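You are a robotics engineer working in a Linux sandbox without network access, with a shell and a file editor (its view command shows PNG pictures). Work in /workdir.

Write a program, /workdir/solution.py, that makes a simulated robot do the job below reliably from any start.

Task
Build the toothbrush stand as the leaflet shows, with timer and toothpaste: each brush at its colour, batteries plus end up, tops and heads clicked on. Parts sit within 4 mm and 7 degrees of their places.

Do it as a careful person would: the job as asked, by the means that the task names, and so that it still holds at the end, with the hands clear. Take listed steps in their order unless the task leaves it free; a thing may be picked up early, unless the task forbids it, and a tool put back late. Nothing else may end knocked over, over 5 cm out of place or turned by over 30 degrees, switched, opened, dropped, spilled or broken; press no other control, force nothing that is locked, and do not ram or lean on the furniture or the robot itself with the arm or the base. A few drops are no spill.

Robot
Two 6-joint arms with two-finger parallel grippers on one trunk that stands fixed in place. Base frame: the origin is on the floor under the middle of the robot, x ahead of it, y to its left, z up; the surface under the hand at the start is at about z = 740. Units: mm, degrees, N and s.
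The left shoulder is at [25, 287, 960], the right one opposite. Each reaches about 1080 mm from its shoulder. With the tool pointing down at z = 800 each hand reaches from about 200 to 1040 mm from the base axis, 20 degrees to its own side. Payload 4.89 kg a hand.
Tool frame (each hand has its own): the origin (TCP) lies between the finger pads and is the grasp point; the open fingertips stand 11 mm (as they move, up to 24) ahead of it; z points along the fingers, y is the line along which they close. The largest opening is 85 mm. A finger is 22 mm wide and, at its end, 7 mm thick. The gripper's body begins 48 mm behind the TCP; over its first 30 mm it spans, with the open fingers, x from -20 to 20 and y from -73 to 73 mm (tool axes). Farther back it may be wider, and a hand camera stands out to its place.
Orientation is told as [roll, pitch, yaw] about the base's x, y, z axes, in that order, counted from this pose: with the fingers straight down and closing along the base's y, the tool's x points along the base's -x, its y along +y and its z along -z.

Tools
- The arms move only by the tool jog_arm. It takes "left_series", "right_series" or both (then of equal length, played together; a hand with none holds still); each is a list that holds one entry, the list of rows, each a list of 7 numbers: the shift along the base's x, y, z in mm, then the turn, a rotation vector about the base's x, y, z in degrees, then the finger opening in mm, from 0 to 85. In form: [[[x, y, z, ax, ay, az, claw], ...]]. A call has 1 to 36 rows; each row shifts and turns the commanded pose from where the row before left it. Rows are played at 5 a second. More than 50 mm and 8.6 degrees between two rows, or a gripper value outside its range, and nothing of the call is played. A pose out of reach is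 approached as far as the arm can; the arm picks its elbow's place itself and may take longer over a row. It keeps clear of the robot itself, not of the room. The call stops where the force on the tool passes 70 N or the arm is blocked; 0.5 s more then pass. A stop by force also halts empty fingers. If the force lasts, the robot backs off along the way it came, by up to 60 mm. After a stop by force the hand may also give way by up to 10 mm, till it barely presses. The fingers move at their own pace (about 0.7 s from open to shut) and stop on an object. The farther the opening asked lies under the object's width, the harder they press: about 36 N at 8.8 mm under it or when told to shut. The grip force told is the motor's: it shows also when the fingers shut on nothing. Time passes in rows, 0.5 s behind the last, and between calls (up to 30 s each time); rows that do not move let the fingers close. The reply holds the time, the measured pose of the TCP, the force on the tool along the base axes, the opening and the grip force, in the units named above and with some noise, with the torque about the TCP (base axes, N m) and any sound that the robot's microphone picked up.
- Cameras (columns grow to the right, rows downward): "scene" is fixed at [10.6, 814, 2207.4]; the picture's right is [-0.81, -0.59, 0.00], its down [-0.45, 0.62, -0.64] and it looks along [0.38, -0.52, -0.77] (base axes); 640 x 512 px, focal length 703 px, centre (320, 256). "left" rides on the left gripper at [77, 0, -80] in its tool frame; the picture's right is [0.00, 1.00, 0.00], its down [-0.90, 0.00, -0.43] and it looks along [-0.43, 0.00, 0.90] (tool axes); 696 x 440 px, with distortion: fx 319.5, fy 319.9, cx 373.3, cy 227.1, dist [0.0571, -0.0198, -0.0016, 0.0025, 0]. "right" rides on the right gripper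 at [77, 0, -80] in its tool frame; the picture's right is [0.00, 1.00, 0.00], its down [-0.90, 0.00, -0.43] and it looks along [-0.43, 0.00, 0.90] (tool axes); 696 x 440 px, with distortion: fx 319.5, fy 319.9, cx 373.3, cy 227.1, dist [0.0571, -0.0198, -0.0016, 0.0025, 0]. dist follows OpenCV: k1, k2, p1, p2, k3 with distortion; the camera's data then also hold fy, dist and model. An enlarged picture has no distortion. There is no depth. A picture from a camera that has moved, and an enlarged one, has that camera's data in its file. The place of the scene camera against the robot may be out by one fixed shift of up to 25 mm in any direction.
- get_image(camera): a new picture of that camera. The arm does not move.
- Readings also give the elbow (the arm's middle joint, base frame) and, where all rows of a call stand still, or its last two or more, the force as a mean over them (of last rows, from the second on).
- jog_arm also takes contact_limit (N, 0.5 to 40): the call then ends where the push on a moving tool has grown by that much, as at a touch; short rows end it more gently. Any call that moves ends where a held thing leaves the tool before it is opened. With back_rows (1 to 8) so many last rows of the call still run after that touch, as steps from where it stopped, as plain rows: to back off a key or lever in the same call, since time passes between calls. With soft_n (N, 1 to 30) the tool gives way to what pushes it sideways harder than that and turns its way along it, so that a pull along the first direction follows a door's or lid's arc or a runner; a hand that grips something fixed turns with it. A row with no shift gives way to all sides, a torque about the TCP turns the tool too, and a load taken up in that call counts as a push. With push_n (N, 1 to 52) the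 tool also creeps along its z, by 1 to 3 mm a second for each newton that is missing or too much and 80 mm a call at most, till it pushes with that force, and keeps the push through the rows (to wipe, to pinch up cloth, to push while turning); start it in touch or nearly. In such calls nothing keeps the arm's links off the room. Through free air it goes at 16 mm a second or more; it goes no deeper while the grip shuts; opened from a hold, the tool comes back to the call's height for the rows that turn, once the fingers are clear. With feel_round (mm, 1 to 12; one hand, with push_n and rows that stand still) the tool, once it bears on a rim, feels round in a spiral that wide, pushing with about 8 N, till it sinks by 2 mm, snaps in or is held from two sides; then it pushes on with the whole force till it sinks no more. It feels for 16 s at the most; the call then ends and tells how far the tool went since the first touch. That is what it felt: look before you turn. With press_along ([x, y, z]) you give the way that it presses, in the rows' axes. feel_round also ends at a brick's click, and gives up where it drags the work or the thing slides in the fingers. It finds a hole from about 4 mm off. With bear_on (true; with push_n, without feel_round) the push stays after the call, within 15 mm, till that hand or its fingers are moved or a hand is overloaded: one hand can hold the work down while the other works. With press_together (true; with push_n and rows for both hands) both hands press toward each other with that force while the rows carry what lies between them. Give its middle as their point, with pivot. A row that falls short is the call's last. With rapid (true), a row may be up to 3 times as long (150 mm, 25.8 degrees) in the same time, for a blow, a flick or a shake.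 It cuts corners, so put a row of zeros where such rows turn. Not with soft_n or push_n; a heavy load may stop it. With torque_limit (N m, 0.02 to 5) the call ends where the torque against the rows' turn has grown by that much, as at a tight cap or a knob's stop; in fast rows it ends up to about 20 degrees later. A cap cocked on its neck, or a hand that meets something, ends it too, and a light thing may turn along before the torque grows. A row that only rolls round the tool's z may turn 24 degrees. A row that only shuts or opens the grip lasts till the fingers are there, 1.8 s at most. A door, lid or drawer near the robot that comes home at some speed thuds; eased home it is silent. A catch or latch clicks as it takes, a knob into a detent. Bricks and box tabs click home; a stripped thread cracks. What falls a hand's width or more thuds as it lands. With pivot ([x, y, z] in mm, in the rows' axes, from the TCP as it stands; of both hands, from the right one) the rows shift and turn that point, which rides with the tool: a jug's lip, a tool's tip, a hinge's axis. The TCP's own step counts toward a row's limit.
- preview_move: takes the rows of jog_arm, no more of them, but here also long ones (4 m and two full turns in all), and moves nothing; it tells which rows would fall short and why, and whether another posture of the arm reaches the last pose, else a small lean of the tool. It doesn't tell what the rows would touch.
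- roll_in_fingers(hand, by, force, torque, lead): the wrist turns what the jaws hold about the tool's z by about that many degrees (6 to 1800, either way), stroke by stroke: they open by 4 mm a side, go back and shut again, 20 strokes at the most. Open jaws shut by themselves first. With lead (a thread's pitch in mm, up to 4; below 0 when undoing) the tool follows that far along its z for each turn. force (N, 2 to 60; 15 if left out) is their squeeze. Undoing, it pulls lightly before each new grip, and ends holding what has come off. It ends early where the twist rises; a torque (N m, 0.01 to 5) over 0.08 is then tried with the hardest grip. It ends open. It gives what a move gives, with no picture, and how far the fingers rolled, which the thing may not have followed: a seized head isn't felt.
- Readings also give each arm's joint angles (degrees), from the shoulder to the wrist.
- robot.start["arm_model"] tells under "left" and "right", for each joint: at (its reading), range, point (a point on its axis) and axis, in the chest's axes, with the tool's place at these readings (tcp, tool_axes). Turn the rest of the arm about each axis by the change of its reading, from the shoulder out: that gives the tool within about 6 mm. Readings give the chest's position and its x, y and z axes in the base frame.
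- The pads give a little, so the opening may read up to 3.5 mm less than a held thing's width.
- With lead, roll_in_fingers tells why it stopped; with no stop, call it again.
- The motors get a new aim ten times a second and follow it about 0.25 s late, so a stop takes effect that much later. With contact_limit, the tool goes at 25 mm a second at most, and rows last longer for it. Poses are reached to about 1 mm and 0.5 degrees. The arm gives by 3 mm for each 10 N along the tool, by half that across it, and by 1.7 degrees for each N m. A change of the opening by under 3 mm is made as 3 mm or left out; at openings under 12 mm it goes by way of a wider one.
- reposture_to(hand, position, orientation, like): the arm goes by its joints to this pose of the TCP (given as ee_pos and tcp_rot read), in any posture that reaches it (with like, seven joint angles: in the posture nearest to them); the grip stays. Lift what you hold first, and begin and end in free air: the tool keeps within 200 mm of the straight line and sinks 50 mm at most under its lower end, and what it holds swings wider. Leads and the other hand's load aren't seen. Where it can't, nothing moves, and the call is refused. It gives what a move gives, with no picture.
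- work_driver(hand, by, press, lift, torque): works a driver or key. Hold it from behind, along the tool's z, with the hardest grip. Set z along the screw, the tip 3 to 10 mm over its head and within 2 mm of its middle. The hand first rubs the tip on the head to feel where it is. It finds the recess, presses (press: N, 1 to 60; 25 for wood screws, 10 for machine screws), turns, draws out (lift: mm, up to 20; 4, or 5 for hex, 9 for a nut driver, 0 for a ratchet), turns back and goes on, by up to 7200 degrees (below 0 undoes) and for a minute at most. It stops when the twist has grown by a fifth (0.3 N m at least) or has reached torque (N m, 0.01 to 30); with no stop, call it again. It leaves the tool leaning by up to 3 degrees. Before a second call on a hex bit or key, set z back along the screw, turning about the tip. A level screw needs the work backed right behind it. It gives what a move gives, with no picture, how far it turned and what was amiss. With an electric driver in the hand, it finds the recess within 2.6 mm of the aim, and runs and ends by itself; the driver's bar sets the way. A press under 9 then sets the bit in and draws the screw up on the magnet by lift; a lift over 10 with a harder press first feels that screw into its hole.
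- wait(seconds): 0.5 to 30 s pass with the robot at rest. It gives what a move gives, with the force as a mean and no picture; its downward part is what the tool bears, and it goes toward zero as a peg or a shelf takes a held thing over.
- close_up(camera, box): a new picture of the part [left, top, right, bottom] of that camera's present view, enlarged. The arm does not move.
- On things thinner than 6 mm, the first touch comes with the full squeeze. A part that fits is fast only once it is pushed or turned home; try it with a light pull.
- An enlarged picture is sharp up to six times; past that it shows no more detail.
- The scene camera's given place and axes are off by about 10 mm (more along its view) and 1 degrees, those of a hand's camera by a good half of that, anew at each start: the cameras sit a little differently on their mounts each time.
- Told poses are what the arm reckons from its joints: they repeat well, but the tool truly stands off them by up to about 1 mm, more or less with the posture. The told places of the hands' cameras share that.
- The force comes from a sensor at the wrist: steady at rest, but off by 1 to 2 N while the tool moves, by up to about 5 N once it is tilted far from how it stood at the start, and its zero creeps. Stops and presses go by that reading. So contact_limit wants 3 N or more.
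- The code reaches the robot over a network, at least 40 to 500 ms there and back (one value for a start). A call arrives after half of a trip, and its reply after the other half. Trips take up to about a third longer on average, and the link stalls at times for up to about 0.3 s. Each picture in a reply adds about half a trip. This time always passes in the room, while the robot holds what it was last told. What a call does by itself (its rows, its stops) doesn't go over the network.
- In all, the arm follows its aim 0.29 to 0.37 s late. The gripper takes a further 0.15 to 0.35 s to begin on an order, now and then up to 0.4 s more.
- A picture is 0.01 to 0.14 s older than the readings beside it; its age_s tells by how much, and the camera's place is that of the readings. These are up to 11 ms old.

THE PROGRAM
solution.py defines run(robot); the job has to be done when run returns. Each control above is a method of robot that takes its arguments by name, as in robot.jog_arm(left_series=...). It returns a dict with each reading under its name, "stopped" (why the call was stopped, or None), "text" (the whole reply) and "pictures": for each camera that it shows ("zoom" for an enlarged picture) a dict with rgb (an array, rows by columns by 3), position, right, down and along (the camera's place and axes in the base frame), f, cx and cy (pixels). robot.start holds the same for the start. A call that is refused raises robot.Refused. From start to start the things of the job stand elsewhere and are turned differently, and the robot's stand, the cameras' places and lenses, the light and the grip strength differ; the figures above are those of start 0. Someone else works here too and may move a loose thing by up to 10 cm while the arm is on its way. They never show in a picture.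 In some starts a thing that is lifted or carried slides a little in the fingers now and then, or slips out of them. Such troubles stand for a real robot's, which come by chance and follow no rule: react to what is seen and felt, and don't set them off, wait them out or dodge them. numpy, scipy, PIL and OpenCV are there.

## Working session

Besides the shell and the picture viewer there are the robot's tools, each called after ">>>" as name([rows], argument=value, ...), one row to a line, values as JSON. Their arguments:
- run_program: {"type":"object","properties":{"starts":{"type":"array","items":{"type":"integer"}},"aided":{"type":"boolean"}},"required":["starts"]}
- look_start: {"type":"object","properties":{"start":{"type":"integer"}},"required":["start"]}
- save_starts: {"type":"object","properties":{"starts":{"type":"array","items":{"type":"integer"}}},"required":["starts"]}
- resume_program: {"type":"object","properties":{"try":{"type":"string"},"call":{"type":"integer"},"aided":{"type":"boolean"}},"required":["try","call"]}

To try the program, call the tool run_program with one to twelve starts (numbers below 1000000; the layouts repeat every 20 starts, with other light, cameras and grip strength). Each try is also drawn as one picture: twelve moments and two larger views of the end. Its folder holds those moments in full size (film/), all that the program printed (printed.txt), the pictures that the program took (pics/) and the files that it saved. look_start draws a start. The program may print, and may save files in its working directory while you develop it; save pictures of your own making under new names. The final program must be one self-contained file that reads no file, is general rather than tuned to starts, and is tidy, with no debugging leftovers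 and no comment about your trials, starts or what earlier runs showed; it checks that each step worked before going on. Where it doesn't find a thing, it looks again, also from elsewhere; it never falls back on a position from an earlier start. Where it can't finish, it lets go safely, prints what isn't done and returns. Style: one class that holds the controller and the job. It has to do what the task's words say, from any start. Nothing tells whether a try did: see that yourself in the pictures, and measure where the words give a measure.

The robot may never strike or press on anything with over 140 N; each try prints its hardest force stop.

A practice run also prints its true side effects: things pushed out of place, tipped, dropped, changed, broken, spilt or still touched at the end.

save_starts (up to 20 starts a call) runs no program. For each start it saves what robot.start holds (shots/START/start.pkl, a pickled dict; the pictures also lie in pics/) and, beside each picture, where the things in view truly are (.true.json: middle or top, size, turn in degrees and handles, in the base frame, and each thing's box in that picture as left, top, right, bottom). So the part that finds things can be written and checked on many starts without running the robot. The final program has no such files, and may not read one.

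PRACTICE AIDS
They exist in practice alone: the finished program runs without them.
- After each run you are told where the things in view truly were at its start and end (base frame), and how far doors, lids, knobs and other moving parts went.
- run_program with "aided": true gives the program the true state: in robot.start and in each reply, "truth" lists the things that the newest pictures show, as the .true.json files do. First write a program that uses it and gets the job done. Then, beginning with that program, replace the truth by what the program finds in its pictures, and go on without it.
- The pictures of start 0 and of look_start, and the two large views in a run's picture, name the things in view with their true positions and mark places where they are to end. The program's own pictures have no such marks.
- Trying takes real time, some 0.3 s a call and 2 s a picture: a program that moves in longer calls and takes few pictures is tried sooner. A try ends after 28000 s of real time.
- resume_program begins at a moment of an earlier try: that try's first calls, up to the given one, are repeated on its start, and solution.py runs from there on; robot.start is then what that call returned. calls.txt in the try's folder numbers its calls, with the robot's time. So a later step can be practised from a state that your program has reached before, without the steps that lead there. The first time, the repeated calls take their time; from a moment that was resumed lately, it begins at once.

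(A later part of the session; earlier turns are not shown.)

View /workdir/pics/m0.png

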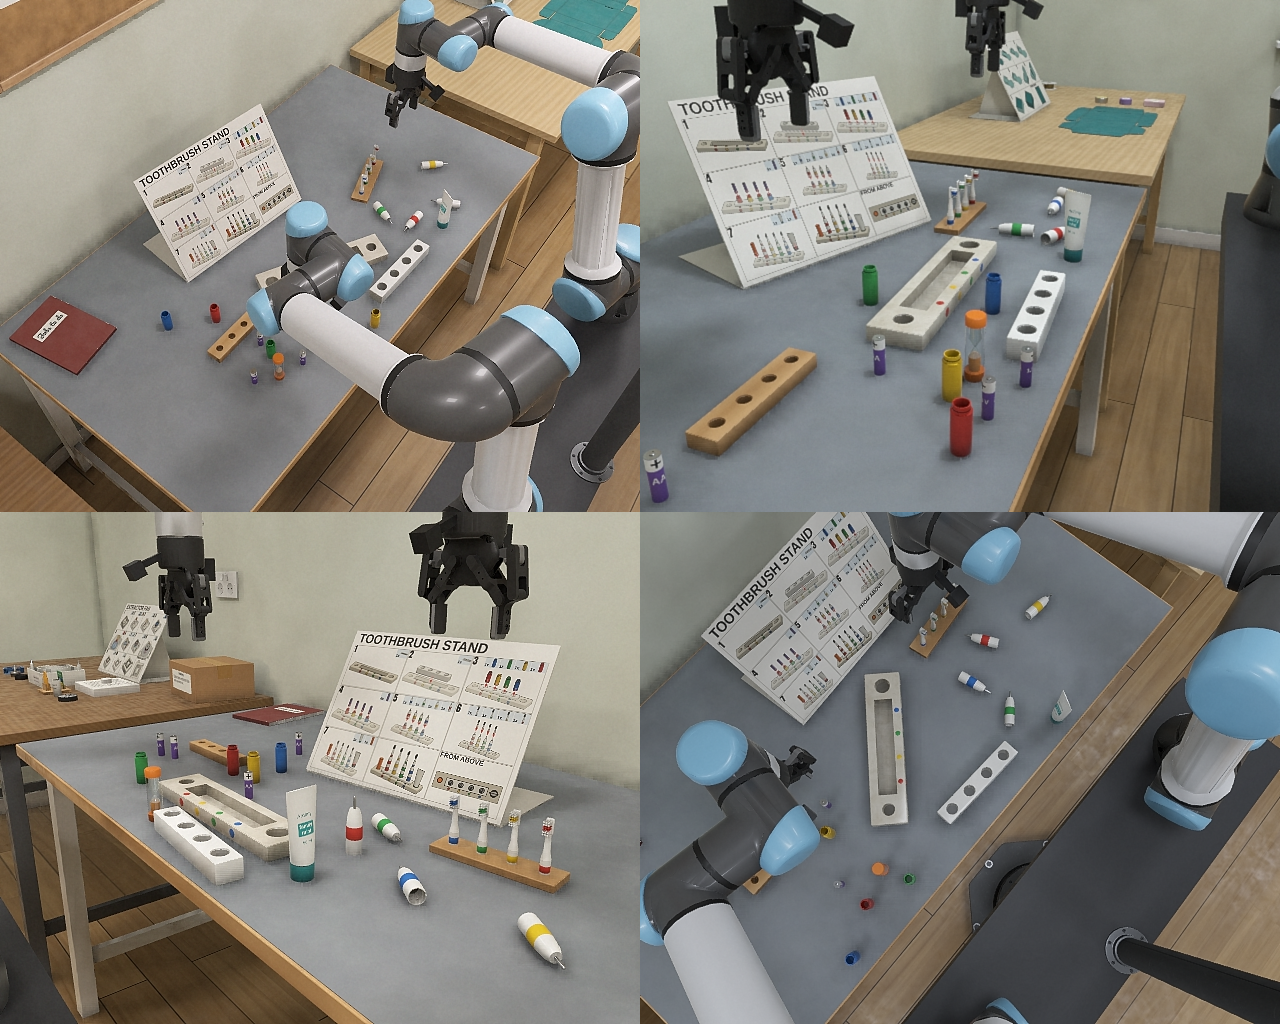

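View /workdir/pics/m4.png

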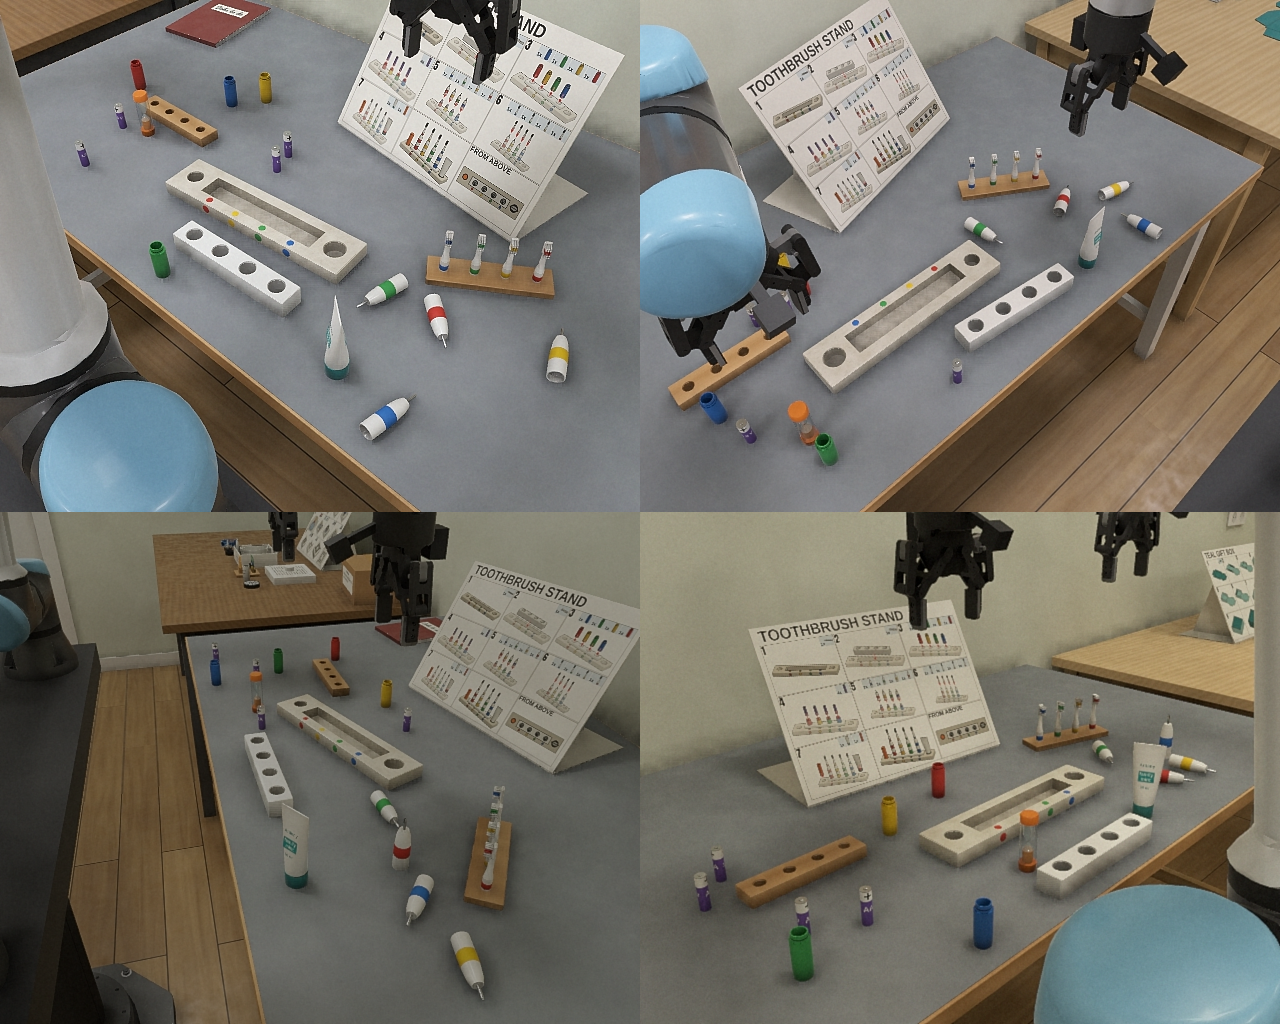

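View /workdir/pics/m8.png

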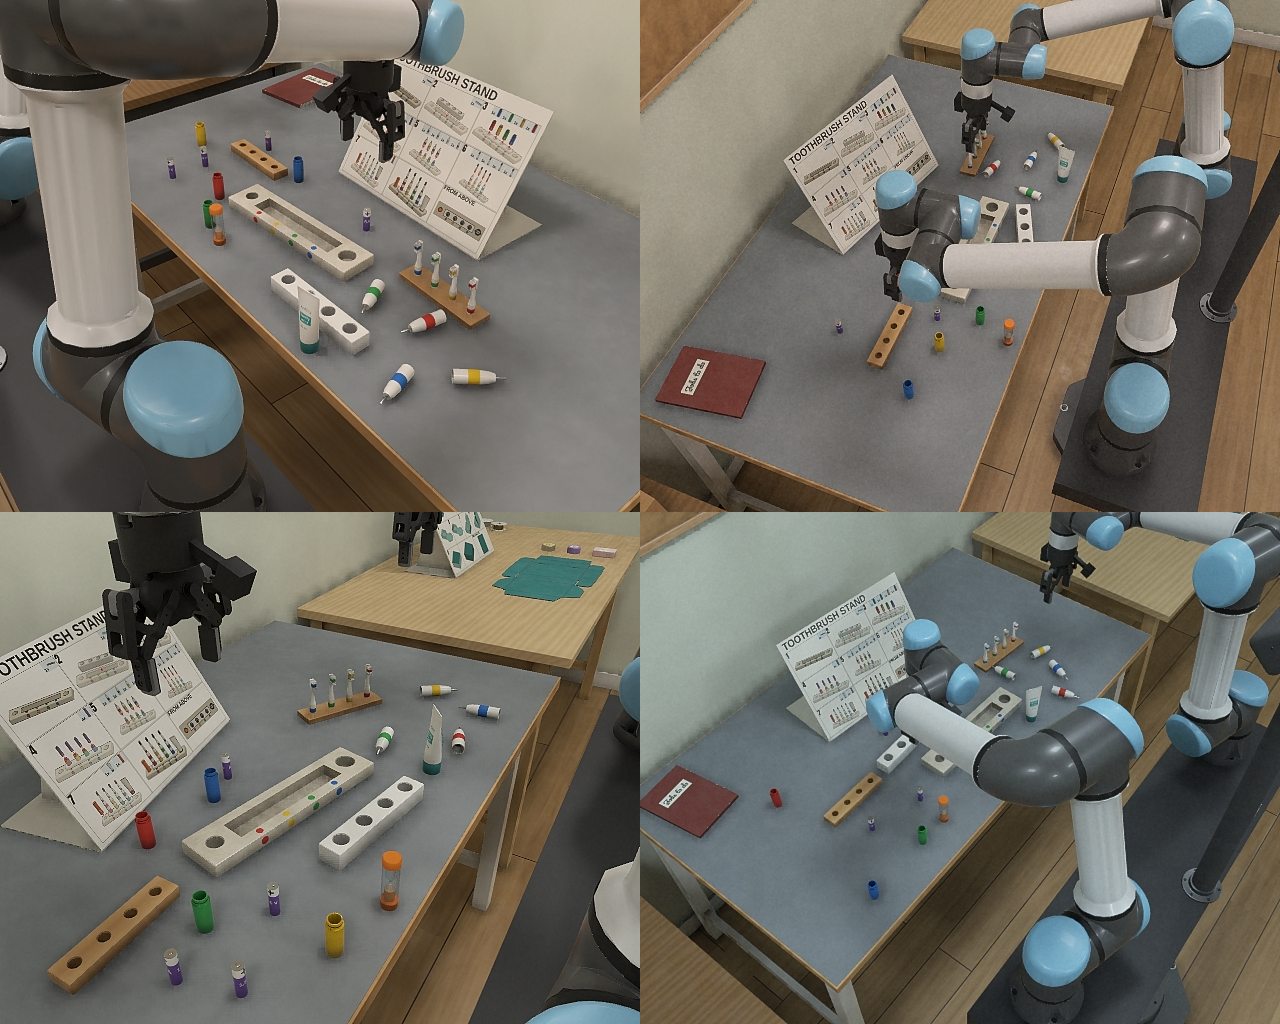

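View /workdir/pics/m12.png

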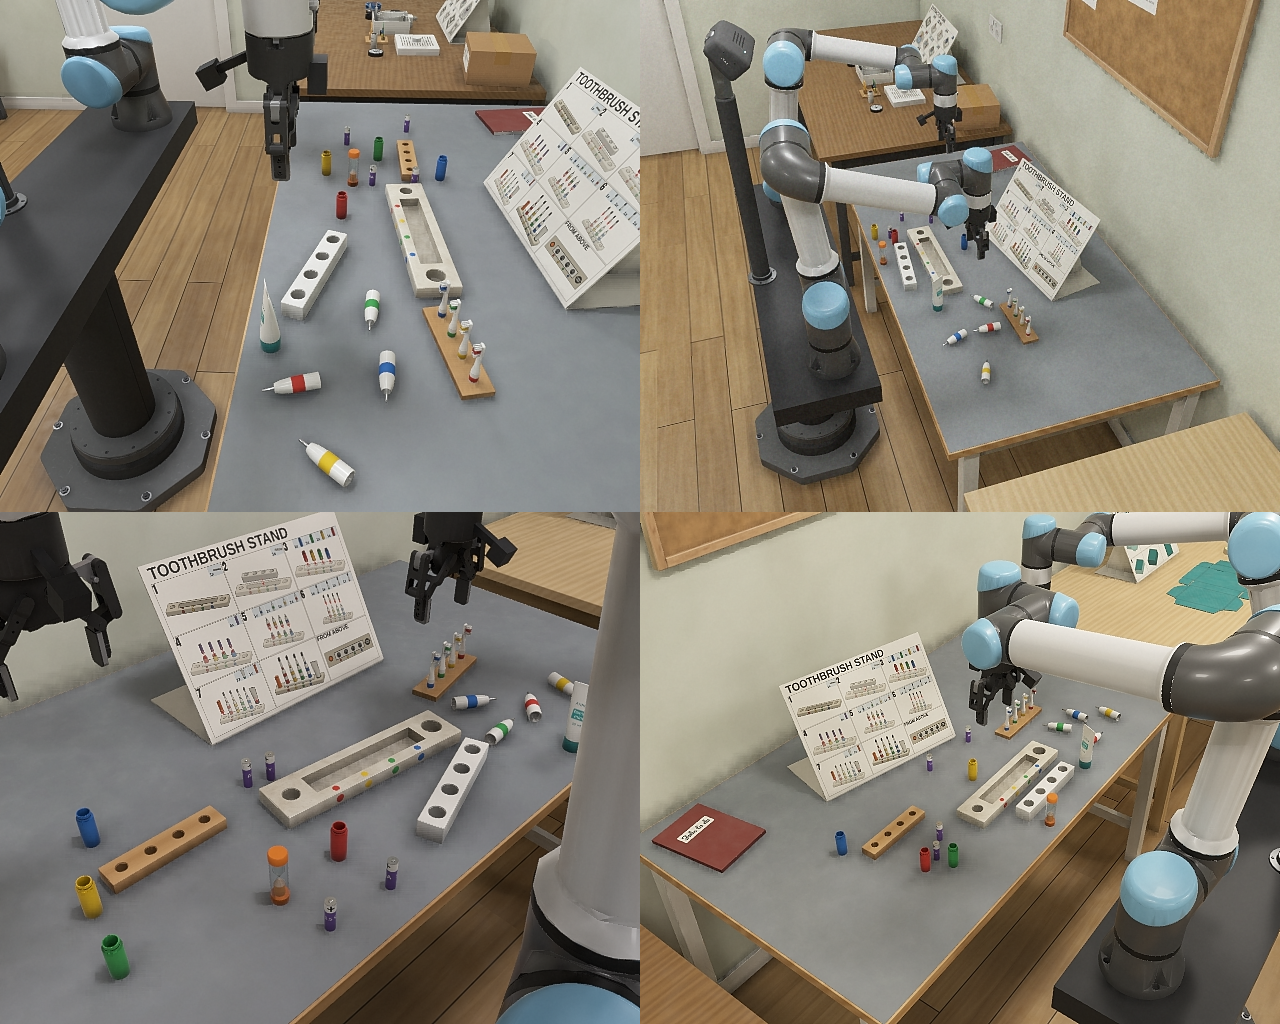

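View /workdir/pics/m16.png

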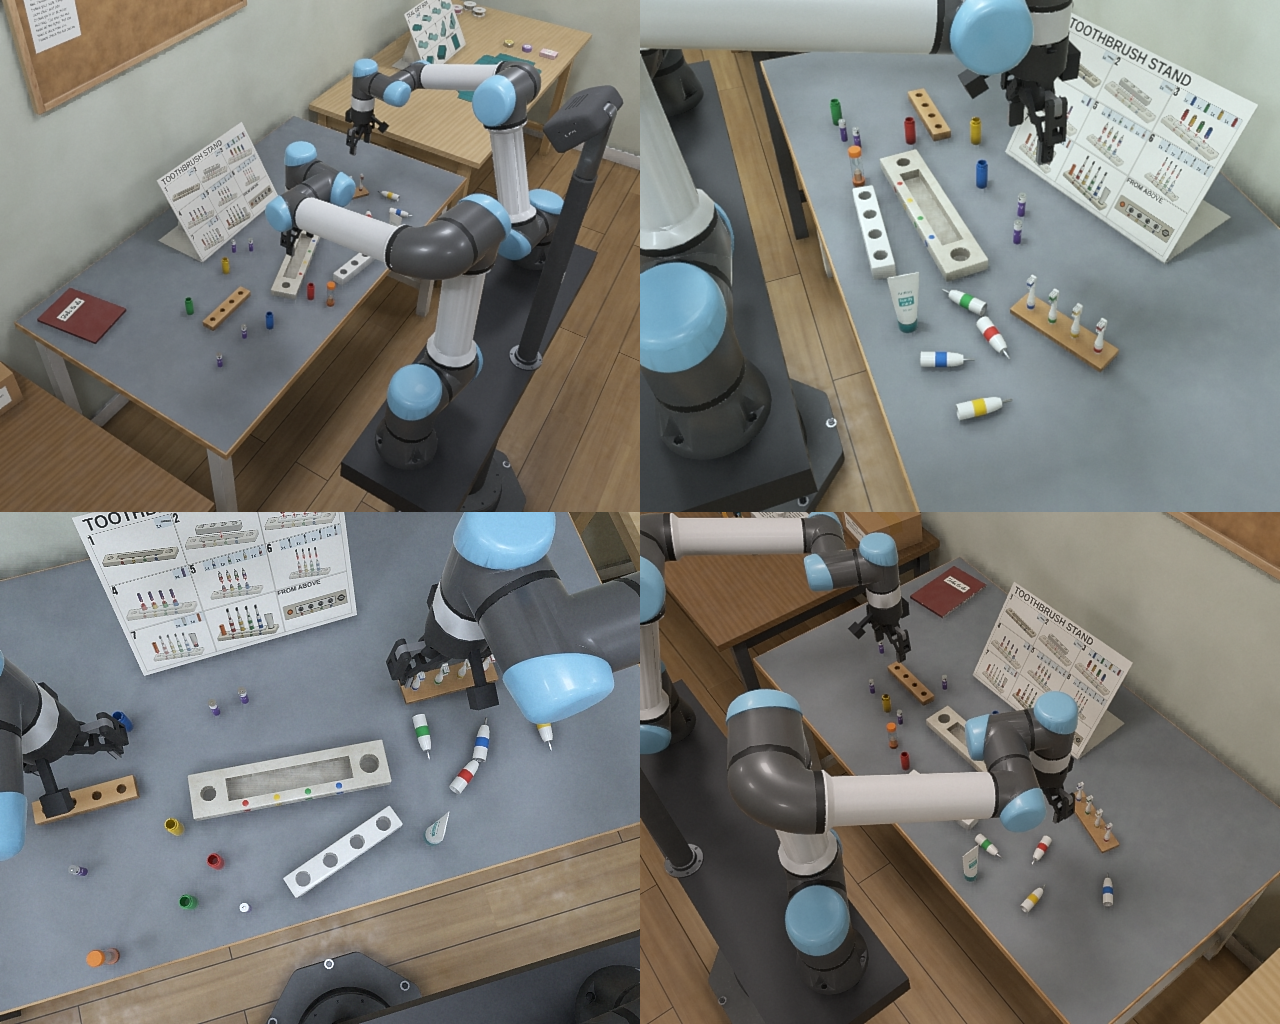

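```bash
cd /workdir; cat > t2.py <<'E'
import json,pickle
for s in range(20):
    seen={}
    for c in ('scene','left','right'):
        d=json.load(open(f'shots/{s}/pics/000_{c}.true.json'))
        for t in d['things']:
            seen[(t['name'],tuple(t['centre']))]=t
    st=pickle.load(open(f'shots/{s}/start.pkl','rb'))
    print(s,'L',st['left_ee_pos'],st['left_tcp_rot'],'R',st['right_ee_pos'],st['right_tcp_rot'],st['chest position'])
    print('   ','; '.join(f"{t['name'].replace('brush ','').replace('motor ','')[:9]} {int(t['centre'][0])},{int(t['centre'][1])}"+(f" y{int(t['yaw'])}" if t['size'][0]>30 or 'head' in t['name'] else '')+(f" T{t['tilt']}" if t['tilt'] else '') for t in seen.values()), set(t['foot_top_z'][0] for t in seen.values()))
E
python3 t2.py
```

```text
0 L [538.3, 155.7, 987.1] [0.0, 0.0, 0.0] R [673.7, -417.3, 1076.6] [0.0, 0.0, 0.0] [-0.1, -0.2, 960.0]
    stone sta 695,-113 y62; white lin 525,-223 y-92; red barre 810,176; battery 562,144; yellow ba 486,-49; battery 540,74; green bar 635,174; battery 677,164; blue barr 890,264; battery 620,253; sand time 584,206; mint toot 525,-445 y151; red top 593,-391 T91; red head 810,-526 y-71; yellow to 664,-637 T91; yellow he 796,-484 y-71 {752.0, 739.0, 740.0}
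1 L [660.8, 216.2, 1031.2] [0.0, 0.0, 0.1] R [601.2, -323.8, 1037.5] [0.0, 0.0, 0.0] [0.2, 0.0, 960.0]
    stone sta 560,-17 y-88; white lin 398,19 y94; red barre 401,317; battery 542,219; yellow ba 443,234; battery 372,177; green bar 640,56; battery 393,254; blue barr 466,14; battery 630,480; sand time 433,185; mint toot 401,-226 y162; red top 446,-312 T91; red head 648,-408 y-88; yellow to 465,-551 T91; yellow he 646,-365 y-88 {752.0, 739.0, 740.0}
2 L [556.2, 71.2, 1019.2] [0.0, 0.0, 0.0] R [692.8, -413.8, 1049.4] [0.0, 0.0, 0.0] [-0.2, -0.2, 959.9]
    stone sta 525,-99 y-91; white lin 425,-180 y86; red barre 654,100; battery 601,312; yellow ba 659,34; battery 603,-38; green bar 494,161; battery 838,135; blue barr 736,55; battery 614,273; sand time 435,-30; mint toot 498,-332 y2; red top 600,-316; red head 727,-531 y-82; yellow to 590,-622 T91; yellow he 721,-488 y-82 {752.0, 739.0, 740.0}
3 L [572.4, 192.7, 1019.0] [0.0, 0.0, 0.0] R [633.1, -227.3, 1021.5] [0.1, 0.0, 0.0] [0.1, 0.0, 960.0]
    stone sta 573,-5 y-45; white lin 363,-76 y-93; red barre 372,273; battery 624,520; yellow ba 537,218; battery 584,176; green bar 338,177; battery 597,481; blue barr 323,370; battery 445,281; sand time 397,201; mint toot 323,-314 y-31; red top 580,-348 T91; red head 690,-381 y-83; yellow to 530,-510 T91; yellow he 685,-337 y-83 {752.0, 739.0, 740.0}
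4 L [549.3, 111.3, 1089.0] [0.0, 0.0, 0.1] R [582.0, -328.3, 1074.4] [0.0, 0.0, 0.0] [0.1, 0.0, 959.9]
    stone sta 497,-89 y-86; white lin 393,-140 y92; red barre 623,387; battery 514,298; yellow ba 756,159; battery 400,253; green bar 323,-58; battery 609,-13; blue barr 702,201; battery 653,1; sand time 533,246; mint toot 362,-361 y49; red top 505,-419 T91; red head 661,-481 y-58; yellow to 568,-564 T91; yellow he 637,-443 y-58 {752.0, 739.0, 740.0}
5 L [539.9, 150.7, 1028.8] [0.0, 0.0, 0.0] R [524.5, -363.6, 1052.9] [0.0, 0.0, 0.1] [-0.3, -0.1, 960.1]
    stone sta 633,-86 y91; white lin 518,-219 y-96; red barre 789,18; battery 785,108; yellow ba 848,20; battery 771,58; green bar 515,144; battery 613,211; blue barr 673,229; battery 488,-64; sand time 559,149; mint toot 508,-390 y97; red top 641,-481 T91; red head 718,-483 y-121; yellow to 587,-582 T91; yellow he 741,-445 y-121 {752.0, 739.0, 740.0}
6 L [562.8, 219.7, 1060.1] [0.0, 0.0, 0.0] R [627.9, -183.2, 1042.4] [0.0, 0.0, 0.0] [-0.2, 0.1, 960.0]
    stone sta 631,38 y-69; white lin 468,-50 y-89; red barre 736,447; battery 443,508; yellow ba 767,165; battery 523,376; green bar 581,404; battery 492,132; blue barr 428,369; battery 768,52; sand time 497,210; mint toot 461,-306 y123; red top 609,-313; red head 694,-392 y-124; yellow to 617,-502 T91; yellow he 718,-356 y-124 {752.0, 739.0, 740.0}
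7 L [553.8, 87.7, 1073.9] [0.0, 0.0, 0.0] R [538.3, -291.8, 1091.6] [0.0, 0.0, 0.0] [-0.0, 0.0, 959.9]
    stone sta 543,-55 y-90; white lin 379,-28 y-90; red barre 688,-19; battery 530,347; yellow ba 648,119; battery 496,281; green bar 471,387; battery 709,359; blue barr 370,212; battery 662,404; sand time 438,51; mint toot 410,-198 y25; red top 441,-335 T91; red head 672,-440 y-106; yellow to 435,-410 T91; yellow he 684,-397 y-106 {752.0, 739.0, 740.0}
8 L [682.0, 414.1, 997.0] [0.0, -0.1, -0.1] R [538.2, -157.1, 1025.2] [0.0, 0.0, 0.0] [-0.0, -0.2, 959.8]
    stone sta 537,38 y-85; white lin 419,-182 y92; red barre 488,253; battery 692,362; yellow ba 579,484; battery 533,391; green bar 417,172; battery 449,391; blue barr 663,202; battery 656,-36; sand time 401,111; mint toot 362,-233 y-81; red top 538,-315 T91; red head 621,-345 y-91; yellow to 522,-457 T91; yellow he 622,-301 y-91 {752.0, 739.0, 740.0}
9 L [579.1, 324.8, 1002.0] [0.0, 0.0, 0.0] R [599.3, -165.2, 989.9] [0.2, 0.0, -0.2] [0.1, -0.0, 960.0]
    stone sta 543,-5 y-90; white lin 425,-81 y-69; red barre 687,176; battery 552,234; yellow ba 514,312; battery 691,-7; green bar 449,206; battery 614,75; blue barr 533,453; battery 761,354; sand time 367,236; mint toot 395,-347 y171; red top 596,-316 T91; red head 660,-418 y-89; yellow to 465,-492 T91; yellow he 659,-374 y-89 {752.0, 739.0, 740.0}
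10 L [516.7, 217.2, 1081.1] [0.0, 0.0, 0.0] R [495.6, -334.7, 1075.1] [0.0, 0.0, 0.0] [-0.1, 0.0, 960.0]
    stone sta 548,7 y-102; white lin 406,-25 y-99; red barre 682,181; battery 480,340; yellow ba 342,210; battery 690,-20; green bar 503,261; battery 404,314; blue barr 670,42; battery 441,195; sand time 318,108; mint toot 390,-217 y130; red top 381,-330 T91; red head 609,-395 y-119; yellow to 487,-501 T91; yellow he 630,-356 y-119 {752.0, 739.0, 740.0}
11 L [599.8, 132.1, 990.3] [0.0, -0.1, 0.0] R [606.2, -436.1, 1034.1] [0.0, 0.0, -0.1] [-0.1, 0.1, 960.1]
    stone sta 632,-98 y-92; white lin 748,45 y92; red barre 886,401; battery 604,167; yellow ba 525,17; battery 825,51; green bar 518,263; battery 642,311; blue barr 513,448; battery 831,0; sand time 518,178; mint toot 536,-243 y-121; red top 504,-379 T91; red head 754,-473 y-95; yellow to 660,-495 T91; yellow he 758,-430 y-95 {752.0, 739.0, 740.0}
12 L [509.4, 234.3, 1066.4] [0.0, 0.0, 0.0] R [505.8, -241.7, 1047.8] [0.1, 0.0, 0.0] [0.0, 0.0, 960.0]
    stone sta 733,8 y-84; white lin 539,-123 y71; red barre 580,80; battery 649,216; yellow ba 542,262; battery 744,212; green bar 667,342; battery 751,508; blue barr 808,250; battery 589,422; sand time 604,216; mint toot 476,-288 y-75; red top 515,-371 T91; red head 772,-350 y-78; yellow to 566,-481 T91; yellow he 763,-307 y-78 {752.0, 739.0, 740.0}
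13 L [576.1, 188.6, 1059.5] [0.0, 0.0, 0.0] R [499.8, -329.9, 1021.1] [0.0, 0.1, 0.0] [0.2, -0.0, 960.1]
    stone sta 467,-24 y-88; white lin 366,-35 y-96; red barre 369,113; battery 525,198; yellow ba 310,164; battery 362,153; green bar 417,331; battery 428,243; blue barr 590,16; battery 466,413; sand time 306,22; mint toot 412,-249 y31; red top 522,-389 T91; red head 626,-454 y-87; yellow to 462,-546 T91; yellow he 624,-410 y-87 {752.0, 739.0, 740.0}
14 L [603.4, 464.2, 1077.9] [0.0, 0.0, 0.0] R [554.4, -81.9, 985.8] [0.0, 0.0, 0.0] [0.1, -0.0, 959.9]
    stone sta 573,47 y-96; white lin 440,-7 y-71; red barre 469,210; battery 384,198; yellow ba 613,499; battery 392,301; green bar 513,519; battery 661,168; blue barr 725,440; battery 672,204; sand time 468,315; mint toot 377,-245 y9; red top 488,-296 T91; red head 673,-339 y-78; yellow to 471,-392 T91; yellow he 664,-295 y-78 {752.0, 739.0, 740.0}
15 L [502.6, 248.8, 1089.1] [0.0, 0.0, 0.0] R [674.2, -177.1, 1030.7] [0.0, -0.1, 0.0] [-0.0, -0.1, 960.0]
    stone sta 571,66 y-89; white lin 479,45 y-89; red barre 561,419; battery 561,379; yellow ba 664,97; battery 771,-31; green bar 520,372; battery 594,325; blue barr 745,489; battery 775,132; sand time 417,130; mint toot 458,-120 y155; red top 491,-232 T91; red head 707,-257 y-89; yellow to 524,-372 T91; yellow he 706,-213 y-89 {752.0, 739.0, 740.0}
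16 L [525.0, 196.6, 1056.9] [0.0, 0.0, 0.0] R [685.4, -387.1, 991.8] [0.0, 0.0, 0.0] [0.1, -0.0, 960.0]
    stone sta 687,-28 y-71; white lin 511,-121 y82; red barre 560,90; battery 621,452; yellow ba 847,146; battery 629,331; green bar 823,345; battery 846,17; blue barr 592,258; battery 888,53; sand time 496,78; mint toot 478,-283 y173; red top 611,-346 T91; red head 709,-459 y-123; yellow to 616,-496 T91; yellow he 733,-422 y-123 {752.0, 739.0, 740.0}
17 L [643.4, 70.8, 1010.2] [0.0, 0.0, 0.1] R [545.9, -350.9, 1081.7] [0.0, 0.0, 0.0] [0.1, -0.2, 960.0]
    stone sta 485,-84 y-87; white lin 369,-102 y-96; red barre 523,153; battery 393,211; yellow ba 651,101; battery 413,174; green bar 394,278; battery 646,-145; blue barr 609,-38; battery 608,-211; sand time 383,56; mint toot 363,-327 y-7; red top 481,-412 T91; red head 618,-490 y-63; yellow to 420,-519 T91; yellow he 598,-451 y-63 {752.0, 739.0, 740.0}
18 L [601.3, 226.8, 1042.7] [0.0, 0.0, 0.0] R [580.9, -248.3, 1070.6] [0.0, 0.0, 0.0] [-0.3, 0.1, 960.0]
    stone sta 573,-29 y-95; white lin 424,-83 y-72; red barre 467,128; battery 380,99; yellow ba 544,183; battery 738,67; green bar 415,187; battery 746,11; blue barr 756,231; battery 517,355; sand time 367,333; mint toot 409,-241 y148; red top 499,-337 T91; red head 674,-429 y-91; yellow to 537,-498 T91; yellow he 675,-385 y-91 {752.0, 737.0, 739.0, 740.0}
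19 L [558.7, 45.8, 1063.7] [0.0, 0.0, 0.0] R [547.0, -511.4, 1054.2] [0.0, 0.1, 0.1] [-0.1, 0.1, 959.9]
    stone sta 680,-149 y93; white lin 505,-210 y102; red barre 502,-61; battery 699,342; yellow ba 579,137; battery 585,221; green bar 816,-146; battery 759,103; blue barr 779,-99; battery 581,75; sand time 519,19; mint toot 434,-421 y3; red top 604,-479 T91; red head 750,-555 y-103; yellow to 514,-561 T91; yellow he 761,-512 y-103 {752.0, 739.0, 740.0}
```

```bash
cd /workdir; cat > solution.py <<'E'
import numpy as np
def run(robot):
    print([k for k in robot.start])
    print(dir(robot))
    for t in robot.start.get('truth',[]): print(t)
    r=robot.close_up(camera='scene', box=[110,80,400,300])
    print(r['text'])
    print({k:{a:(b if a!='rgb' else b.shape) for a,b in v.items()} for k,v in r['pictures'].items()})
    for b in ([120,120,240,216],[200,100,320,196],[130,200,250,296],[220,170,340,266]):
        r=robot.close_up(camera='scene', box=b)
    r=robot.close_up(camera='scene', box=[380,170,560,314])
    r=robot.close_up(camera='scene', box=[40,290,400,480])
    print(r['text'])
    r=robot.jog_arm(left_series=[[[0,0,10,0,0,0,85]]])
    print(r['text'], r.keys(), r['pictures'].keys())
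    r=robot.get_image(camera='left')
    print(r['text'], r.keys(), r['pictures'].keys())
    r=robot.preview_move(left_series=[[[0,0,10,0,0,0,85],[0,0,0,0,80,0,85],[1000,0,0,0,0,0,85]]])
    print(r)
    r=robot.wait(seconds=0.5)
    print(r)
E
```

```text
(no output)
```

>>> run_program(starts=[7], aided=true)

```text
start 7: the program ran to its end; ended at 4 s after 11 calls; force stops 0; side effects: none; picture: runs/002_start7/film.png
truly, at the start (base frame, mm): stone stand middle [543.0, -55.0, 753.0], turned -90.0 degrees; white liner middle [379.0, -28.0, 756.0], turned -90.0 degrees; red brush barrel middle [688.0, -19.0, 769.0], turned 149.0 degrees; brush battery middle [530.0, 347.0, 765.0], turned 41.0 degrees; yellow brush barrel middle [648.0, 119.0, 769.0], turned -72.0 degrees; brush battery middle [496.0, 281.0, 765.0], turned -15.0 degrees; green brush barrel middle [471.0, 387.0, 769.0], turned -7.0 degrees; brush battery middle [709.0, 359.0, 765.0], turned -92.0 degrees; blue brush barrel middle [370.0, 212.0, 769.0], turned -3.0 degrees; brush battery middle [662.0, 404.0, 765.0], turned 52.0 degrees; sand timer middle [438.0, 51.0, 782.0], turned 34.0 degrees; mint toothpaste middle [410.0, -198.0, 800.0], turned 25.0 degrees; red motor top middle [441.0, -335.0, 751.0], turned -156.0 degrees; red brush head middle [672.0, -440.0, 789.0], turned -106.0 degrees; yellow motor top middle [435.0, -410.0, 751.0], turned -174.0 degrees; yellow brush head middle [684.0, -397.0, 789.0], turned -106.0 degrees
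truly, at the end (base frame, mm): stone stand middle [543.0, -55.0, 753.0], turned -90.0 degrees; white liner middle [379.0, -28.0, 756.0], turned -90.0 degrees; red brush barrel middle [688.0, -19.0, 769.0], turned 149.0 degrees; brush battery middle [530.0, 347.0, 765.0], turned 41.0 degrees; yellow brush barrel middle [648.0, 119.0, 769.0], turned -72.0 degrees; brush battery middle [496.0, 281.0, 765.0], turned -15.0 degrees; green brush barrel middle [471.0, 387.0, 769.0], turned -7.0 degrees; brush battery middle [709.0, 359.0, 765.0], turned -92.0 degrees; blue brush barrel middle [370.0, 212.0, 769.0], turned -3.0 degrees; brush battery middle [662.0, 404.0, 765.0], turned 52.0 degrees; sand timer middle [438.0, 51.0, 782.0], turned 34.0 degrees; mint toothpaste middle [410.0, -198.0, 800.0], turned 25.0 degrees; red motor top middle [441.0, -335.0, 751.0], turned -156.0 degrees; red brush head middle [672.0, -440.0, 789.0], turned -106.0 degrees; yellow motor top middle [435.0, -410.0, 751.0], turned -174.0 degrees; yellow brush head middle [684.0, -397.0, 789.0], turned -106.0 degrees
90.0, -0.7], 'right_elbow': [47.9, -412.8, 1385.1], 'chest position': [-0.0, 0.0, 959.9], 'chest axes': [[1.0, 0.0, 0.0], [0.0, 1.0, 0.0], [0.0, 0.0, 1.0]], 'truth': [{'name': 'stone stand', 'centre': [543.0, -55.0, 753.0], 'size': [350.0, 80.0, 26.0], 'yaw': -90.0, 'tilt': 0, 'foot_top_z': [740.0, 766.0]}, {'name': 'white liner', 'centre': [379.0, -28.0, 756.0], 'size': [220.0, 40.0, 32.0], 'yaw': -90.0, 'tilt': 0, 'foot_top_z': [740.0, 772.0]}, {'name': 'red brush barrel', 'centre': [688.0, -19.0, 769.0], 'size': [23.0, 23.0, 58.0], 'yaw': 149.0, 'tilt': 0, 'foot_top_z': [740.0, 798.0]}, {'name': 'brush battery', 'centre': [530.0, 347.0, 765.0], 'size': [14.0, 14.0, 50.0], 'yaw':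 41.0, 'tilt': 0, 'foot_top_z': [740.0, 790.0]}, {'name': 'yellow brush barrel', 'centre': [648.0, 119.0, 769.0], 'size': [23.0, 23.0, 58.0], 'yaw': -72.0, 'tilt': 0, 'foot_top_z': [740.0, 798.0]}, {'name': 'brush battery', 'centre': [496.0, 281.0, 765.0], 'size': [14.0, 14.0, 50.0], 'yaw': -15.0, 'tilt': 0, 'foot_top_z': [740.0, 790.0]}, {'name': 'green brush barrel', 'centre': [471.0, 387.0, 769.0], 'size': [23.0, 23.0, 58.0], 'yaw': -7.0, 'tilt': 0, 'foot_top_z': [740.0, 798.0]}, {'name': 'brush battery', 'centre': [709.0, 359.0, 765.0], 'size': [14.0, 14.0, 50.0], 'yaw': -92.0, 'tilt': 0, 'foot_top_z': [740.0, 790.0]}, {'name': 'blue brush barrel', 'centre': [370.0, 212.0, 769.0], 'size': [23.0, 23.0, 58.0], 'yaw': -3.0, 'tilt': 0, 'foot_top_z': [740.0, 798.0]}, {'name': 'brush battery', 'centre': [662.0, 404.0, 765.0], 'size': [14.0, 14.0, 50.0], 'yaw': 52.0, 'tilt': 0, 'foot_top_z': [740.0, 790.0]}, {'name': 'sand timer', 'centre': [438.0, 51.0, 782.0], 'size': [25.0, 25.0, 85.0], 'yaw': 34.0, 'tilt': 0, 'foot_top_z': [740.0, 825.0]}, {'name': 'mint toothpaste', 'centre': [410.0, -198.0, 800.0], 'size': [48.0, 32.0, 120.0], 'yaw': 25.0, 'tilt': 0, 'foot_top_z': [740.0, 860.0]}, {'name': 'red motor top', 'centre': [441.0, -335.0, 751.0], 'size': [23.0, 23.0, 83.0], 'yaw': -156.0, 'tilt': 91, 'foot_top_z': [739.0, 763.0]}, {'name': 'red brush head', 'centre': [672.0, -440.0, 789.0], 'size': [13.0, 18.0, 74.0], 'yaw': -106.0, 'tilt': 0, 'foot_top_z': [752.0, 826.0]}, {'name': 'yellow motor top', 'centre': [435.0, -410.0, 751.0], 'size': [23.0, 23.0, 83.0], 'yaw': -174.0, 'tilt': 91, 'foot_top_z': [739.0, 763.0]}, {'name': 'yellow brush head', 'centre': [684.0, -397.0, 789.0], 'size': [13.0, 18.0, 74.0], 'yaw': -106.0, 'tilt': 0, 'foot_top_z': [752.0, 826.0]}], 'pictures':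 {}}
```

```bash
cd /workdir; ls -R runs | head -60; cut -c1-900 runs/002_start7/printed.txt | grep -v "^{'name"; cat runs/002_start7/calls.txt
```

```text
runs:
002_start7

runs/002_start7:
calls.txt
film
film.png
pics
printed.txt
solution.py

runs/002_start7/film:
00_0s.png
01_0s.png
02_0s.png
03_0s.png
04_0s.png
05_0s.png
06_4s.png
07_4s.png
08_4s.png
09_4s.png
10_4s.png
11_4s.png

runs/002_start7/pics:
000_left.json
000_left.png
000_right.json
000_right.png
000_scene.json
000_scene.png
001_zoom.json
001_zoom.png
002_zoom.json
002_zoom.png
003_zoom.json
003_zoom.png
004_zoom.json
004_zoom.png
005_zoom.json
005_zoom.png
006_zoom.json
006_zoom.png
007_zoom.json
007_zoom.png
009_left.json
009_left.png
['stopped', 'text', 'clock', 'left_ee_pos', 'left_tcp_rot', 'left_force', 'left_ft_torque', 'left_opening', 'left_gripper_force', 'left_joint angles', 'left_elbow', 'right_ee_pos', 'right_tcp_rot', 'right_force', 'right_ft_torque', 'right_opening', 'right_gripper_force', 'right_joint angles', 'right_elbow', 'chest position', 'chest axes', 'truth', 'pictures', 'arm_model']
['Refused', '__class__', '__copy__', '__deepcopy__', '__delattr__', '__dict__', '__dir__', '__doc__', '__eq__', '__firstlineno__', '__format__', '__ge__', '__getattr__', '__getattribute__', '__getstate__', '__gt__', '__hash__', '__init__', '__init_subclass__', '__le__', '__lt__', '__module__', '__ne__', '__new__', '__reduce__', '__reduce_ex__', '__repr__', '__setattr__', '__sizeof__', '__static_attributes__', '__str__', '__subclasshook__', '__weakref__', '_answer', '_n', 'start']
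2.21 times; it has an f, cx and cy of its own
{'zoom': {'position': array([ -40.6,  663. , 1252.6]), 'right': array([-0.7072, -0.7071,  0.    ]), 'down': array([-0.2984,  0.2985, -0.9066]), 'along': array([ 0.641 , -0.6411, -0.422 ]), 'f': 1507.5, 'cx': 463.4, 'cy': 401.7, 'age_s': 0.115, 'rgb': (512, 640, 3)}}
1.78 times; it has an f, cx and cy of its own
clock: 2.6
left_ee_pos: [553.5, 87.8, 1083.6]
left_tcp_rot: [0.0, 0.0, 0.0]
left_force: [0.2, -0.4, -0.4]
left_ft_torque: [0.06, 0.02, -0.01]
left_opening: 85.1
left_gripper_force: 0.0
left_joint angles: [20.9, 12.3, 0.0, 84.9, 97.3, 90.0, 20.9]
left_elbow: [142.0, 381.0, 1375.0]
right_ee_pos: [538.3, -291.8, 1091.6]
right_tcp_rot: [0.0, 0.0, 0.0]
right_force: [0.0, 0.0, -0.2]
right_ft_torque: [0.01, 0.0, 0.0]
right_opening: 85.1
right_gripper_force: 0.1
right_joint angles: [-0.7, -1.6, 0.0, 99.2, 97.6, 90.0, -0.7]
right_elbow: [47.9, -412.8, 1385.1]
left joints allow a turn about the tool's z of: [190.0, -150.0]
chest position: [-0.0, 0.0, 959.9]
chest axes: [[1.0, 0.0, 0.0], [0.0, 1.0, 0.0], [0.0, 0.0, 1.0]] dict_keys(['stopped', 'text', 'clock', 'left_ee_pos', 'left_tcp_rot', 'left_force', 'left_ft_torque', 'left_opening', 'left_gripper_force', 'left_joint angles', 'left_elbow', 'right_ee_pos', 'right_tcp_rot', 'right_force', 'right_ft_torque', 'right_opening', 'right_gripper_force', 'right_joint angles', 'right_elbow', "left joints allow a turn about the tool's z of", 'chest position', 'chest axes', 'truth', 'pictures']) dict_keys([])
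taken dict_keys(['stopped', 'text', 'taken', 'truth', 'pictures']) dict_keys(['left'])
{'stopped': None, 'text': 'left hand would fall short: row 2, 3 (row 2: joint 3 at its end (1 is at the shoulder); short by 1.0 mm and 3.0 degrees; no clear posture reaches the last pose from here)', 'left hand would fall short': 'row 2, 3 (row 2: joint 3 at its end (1 is at the shoulder); short by 1.0 mm and 3.0 degrees; no clear posture reaches the last pose from here)', 'truth': [{'name': 'stone stand', 'centre': [543.0, -55.0, 753.0], 'size': [350.0, 80.0, 26.0], 'yaw': -90.0, 'tilt': 0, 'foot_top_z': [740.0, 766.0]}, {'name': 'white liner', 'centre': [379.0, -28.0, 756.0], 'size': [220.0, 40.0, 32.0], 'yaw': -90.0, 'tilt': 0, 'foot_top_z': [740.0, 772.0]}, {'name': 'red brush barrel', 'centre': [688.0, -19.0, 769.0], 'size': [23.0, 23.0, 58.0], 'yaw': 149.0, 'tilt': 0, 'foot_top_z': [740.0, 798.0]}, {'name': 'brush battery', 'centre': [530.0, 347.0, 765.0], 'size': [14.0, 14.0, 50.0
{'stopped': None, 'text': 'clock: 4.1\nleft_ee_pos: [553.4, 87.7, 1083.9]\nleft_tcp_rot: [0.0, 0.0, 0.0]\nleft_force: [0.6, -0.6, -0.6]\nleft_mean force: [0.38, -0.46, -0.61]\nleft_ft_torque: [0.07, 0.07, -0.01]\nleft_opening: 85.1\nleft_gripper_force: 0.0\nleft_joint angles: [20.9, 12.3, 0.0, 84.9, 97.2, 90.0, 20.9]\nleft_elbow: [142.0, 381.0, 1375.0]\nright_ee_pos: [538.3, -291.8, 1091.6]\nright_tcp_rot: [0.0, 0.0, 0.0]\nright_force: [0.4, 0.0, 0.1]\nright_mean force: [0.01, -0.03, 0.03]\nright_ft_torque: [0.0, 0.05, 0.0]\nright_opening: 85.1\nright_gripper_force: 0.0\nright_joint angles: [-0.7, -1.6, 0.0, 99.1, 97.5, 90.0, -0.7]\nright_elbow: [47.9, -412.8, 1385.1]\nchest position: [-0.0, 0.0, 959.9]\nchest axes: [[1.0, 0.0, 0.0], [0.0, 1.0, 0.0], [0.0, 0.0, 1.0]]', 'clock': 4.1, 'left_ee_pos': [553.4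, 87.7, 1083.9], 'left_tcp_rot': [0.0, 0.0, 0.0], 'left_force': [0.6, -0.6, -0.6], 'l
1 0.1 s close_up
2 0.4 s close_up
3 0.6 s close_up
4 0.8 s close_up
5 1.1 s close_up
6 1.3 s close_up
7 1.6 s close_up
8 2.6 s jog_arm
9 2.8 s get_image
10 3.0 s preview_move
11 4.1 s wait
```

View /workdir/runs/002_start7/film.png

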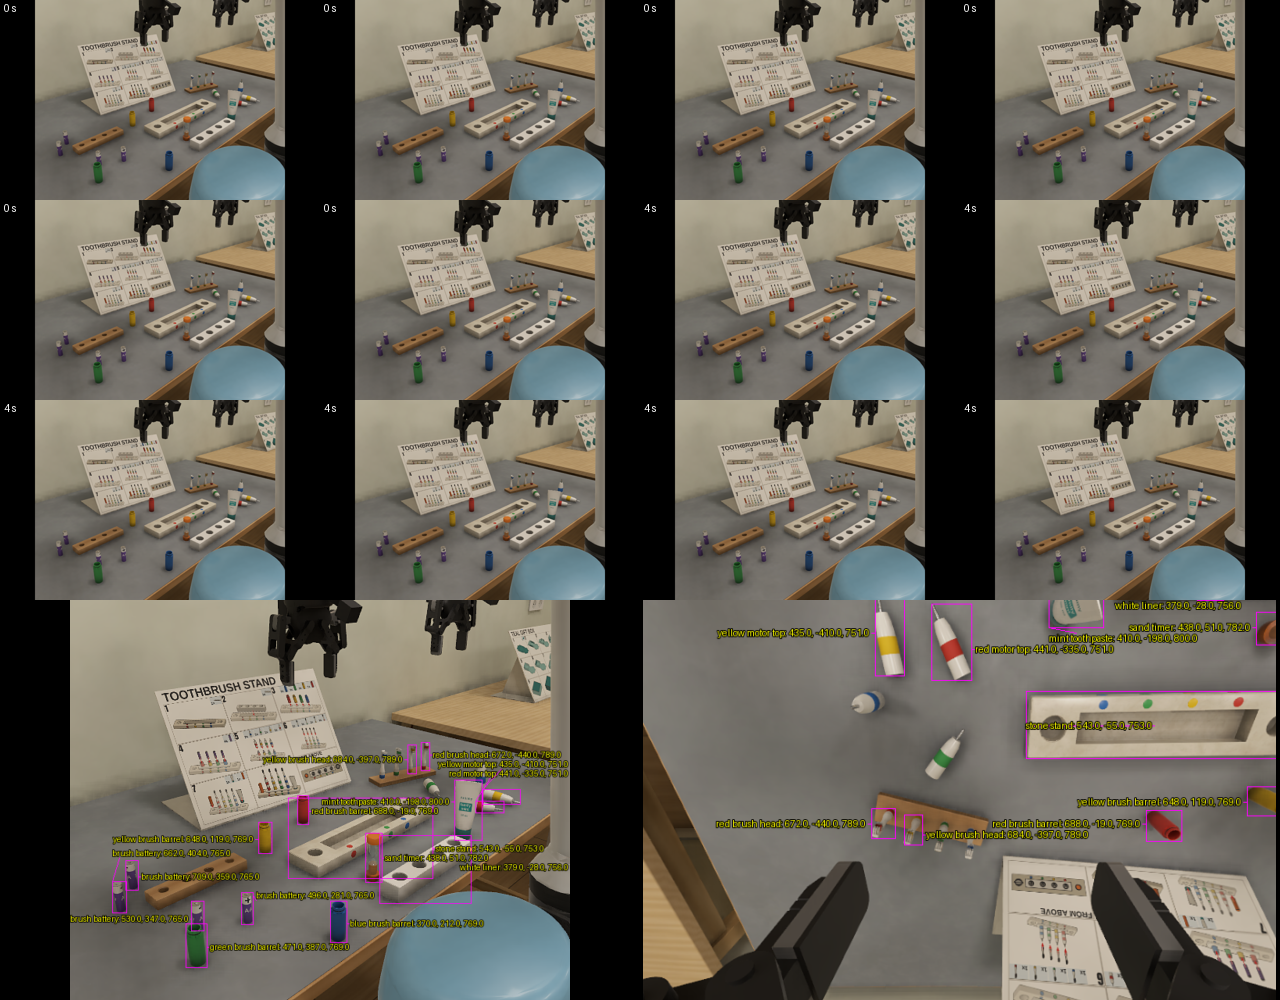

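```bash
cd /workdir; cat > mont.py <<'E'
import sys,cv2,numpy as np
def mont(files,out,cols=2,scale=1.0,label=True):
    ims=[cv2.imread(f) if isinstance(f,str) else f for f in files]
    h=max(i.shape[0] for i in ims); w=max(i.shape[1] for i in ims)
    rows=(len(ims)+cols-1)//cols
    M=np.zeros((rows*h,cols*w,3),np.uint8)
    for k,i in enumerate(ims):
        i=i.copy()
        if label and isinstance(files[k],str): cv2.putText(i,files[k].split('/')[-1][:-4],(4,18),0,0.6,(0,255,255),2)
        M[k//cols*h:k//cols*h+i.shape[0],k%cols*w:k%cols*w+i.shape[1]]=i
    if scale!=1: M=cv2.resize(M,None,fx=scale,fy=scale,interpolation=cv2.INTER_AREA)
    cv2.imwrite(out,M)
if __name__=='__main__':
    mont(sys.argv[4:],sys.argv[1],int(sys.argv[2]),float(sys.argv[3]))
E
python3 mont.py pics/a.png 2 1 runs/002_start7/pics/00[2-5]_zoom.png; python3 mont.py pics/b.png 2 1 runs/002_start7/pics/00[67]_zoom.png
```

```text
(no output)
```

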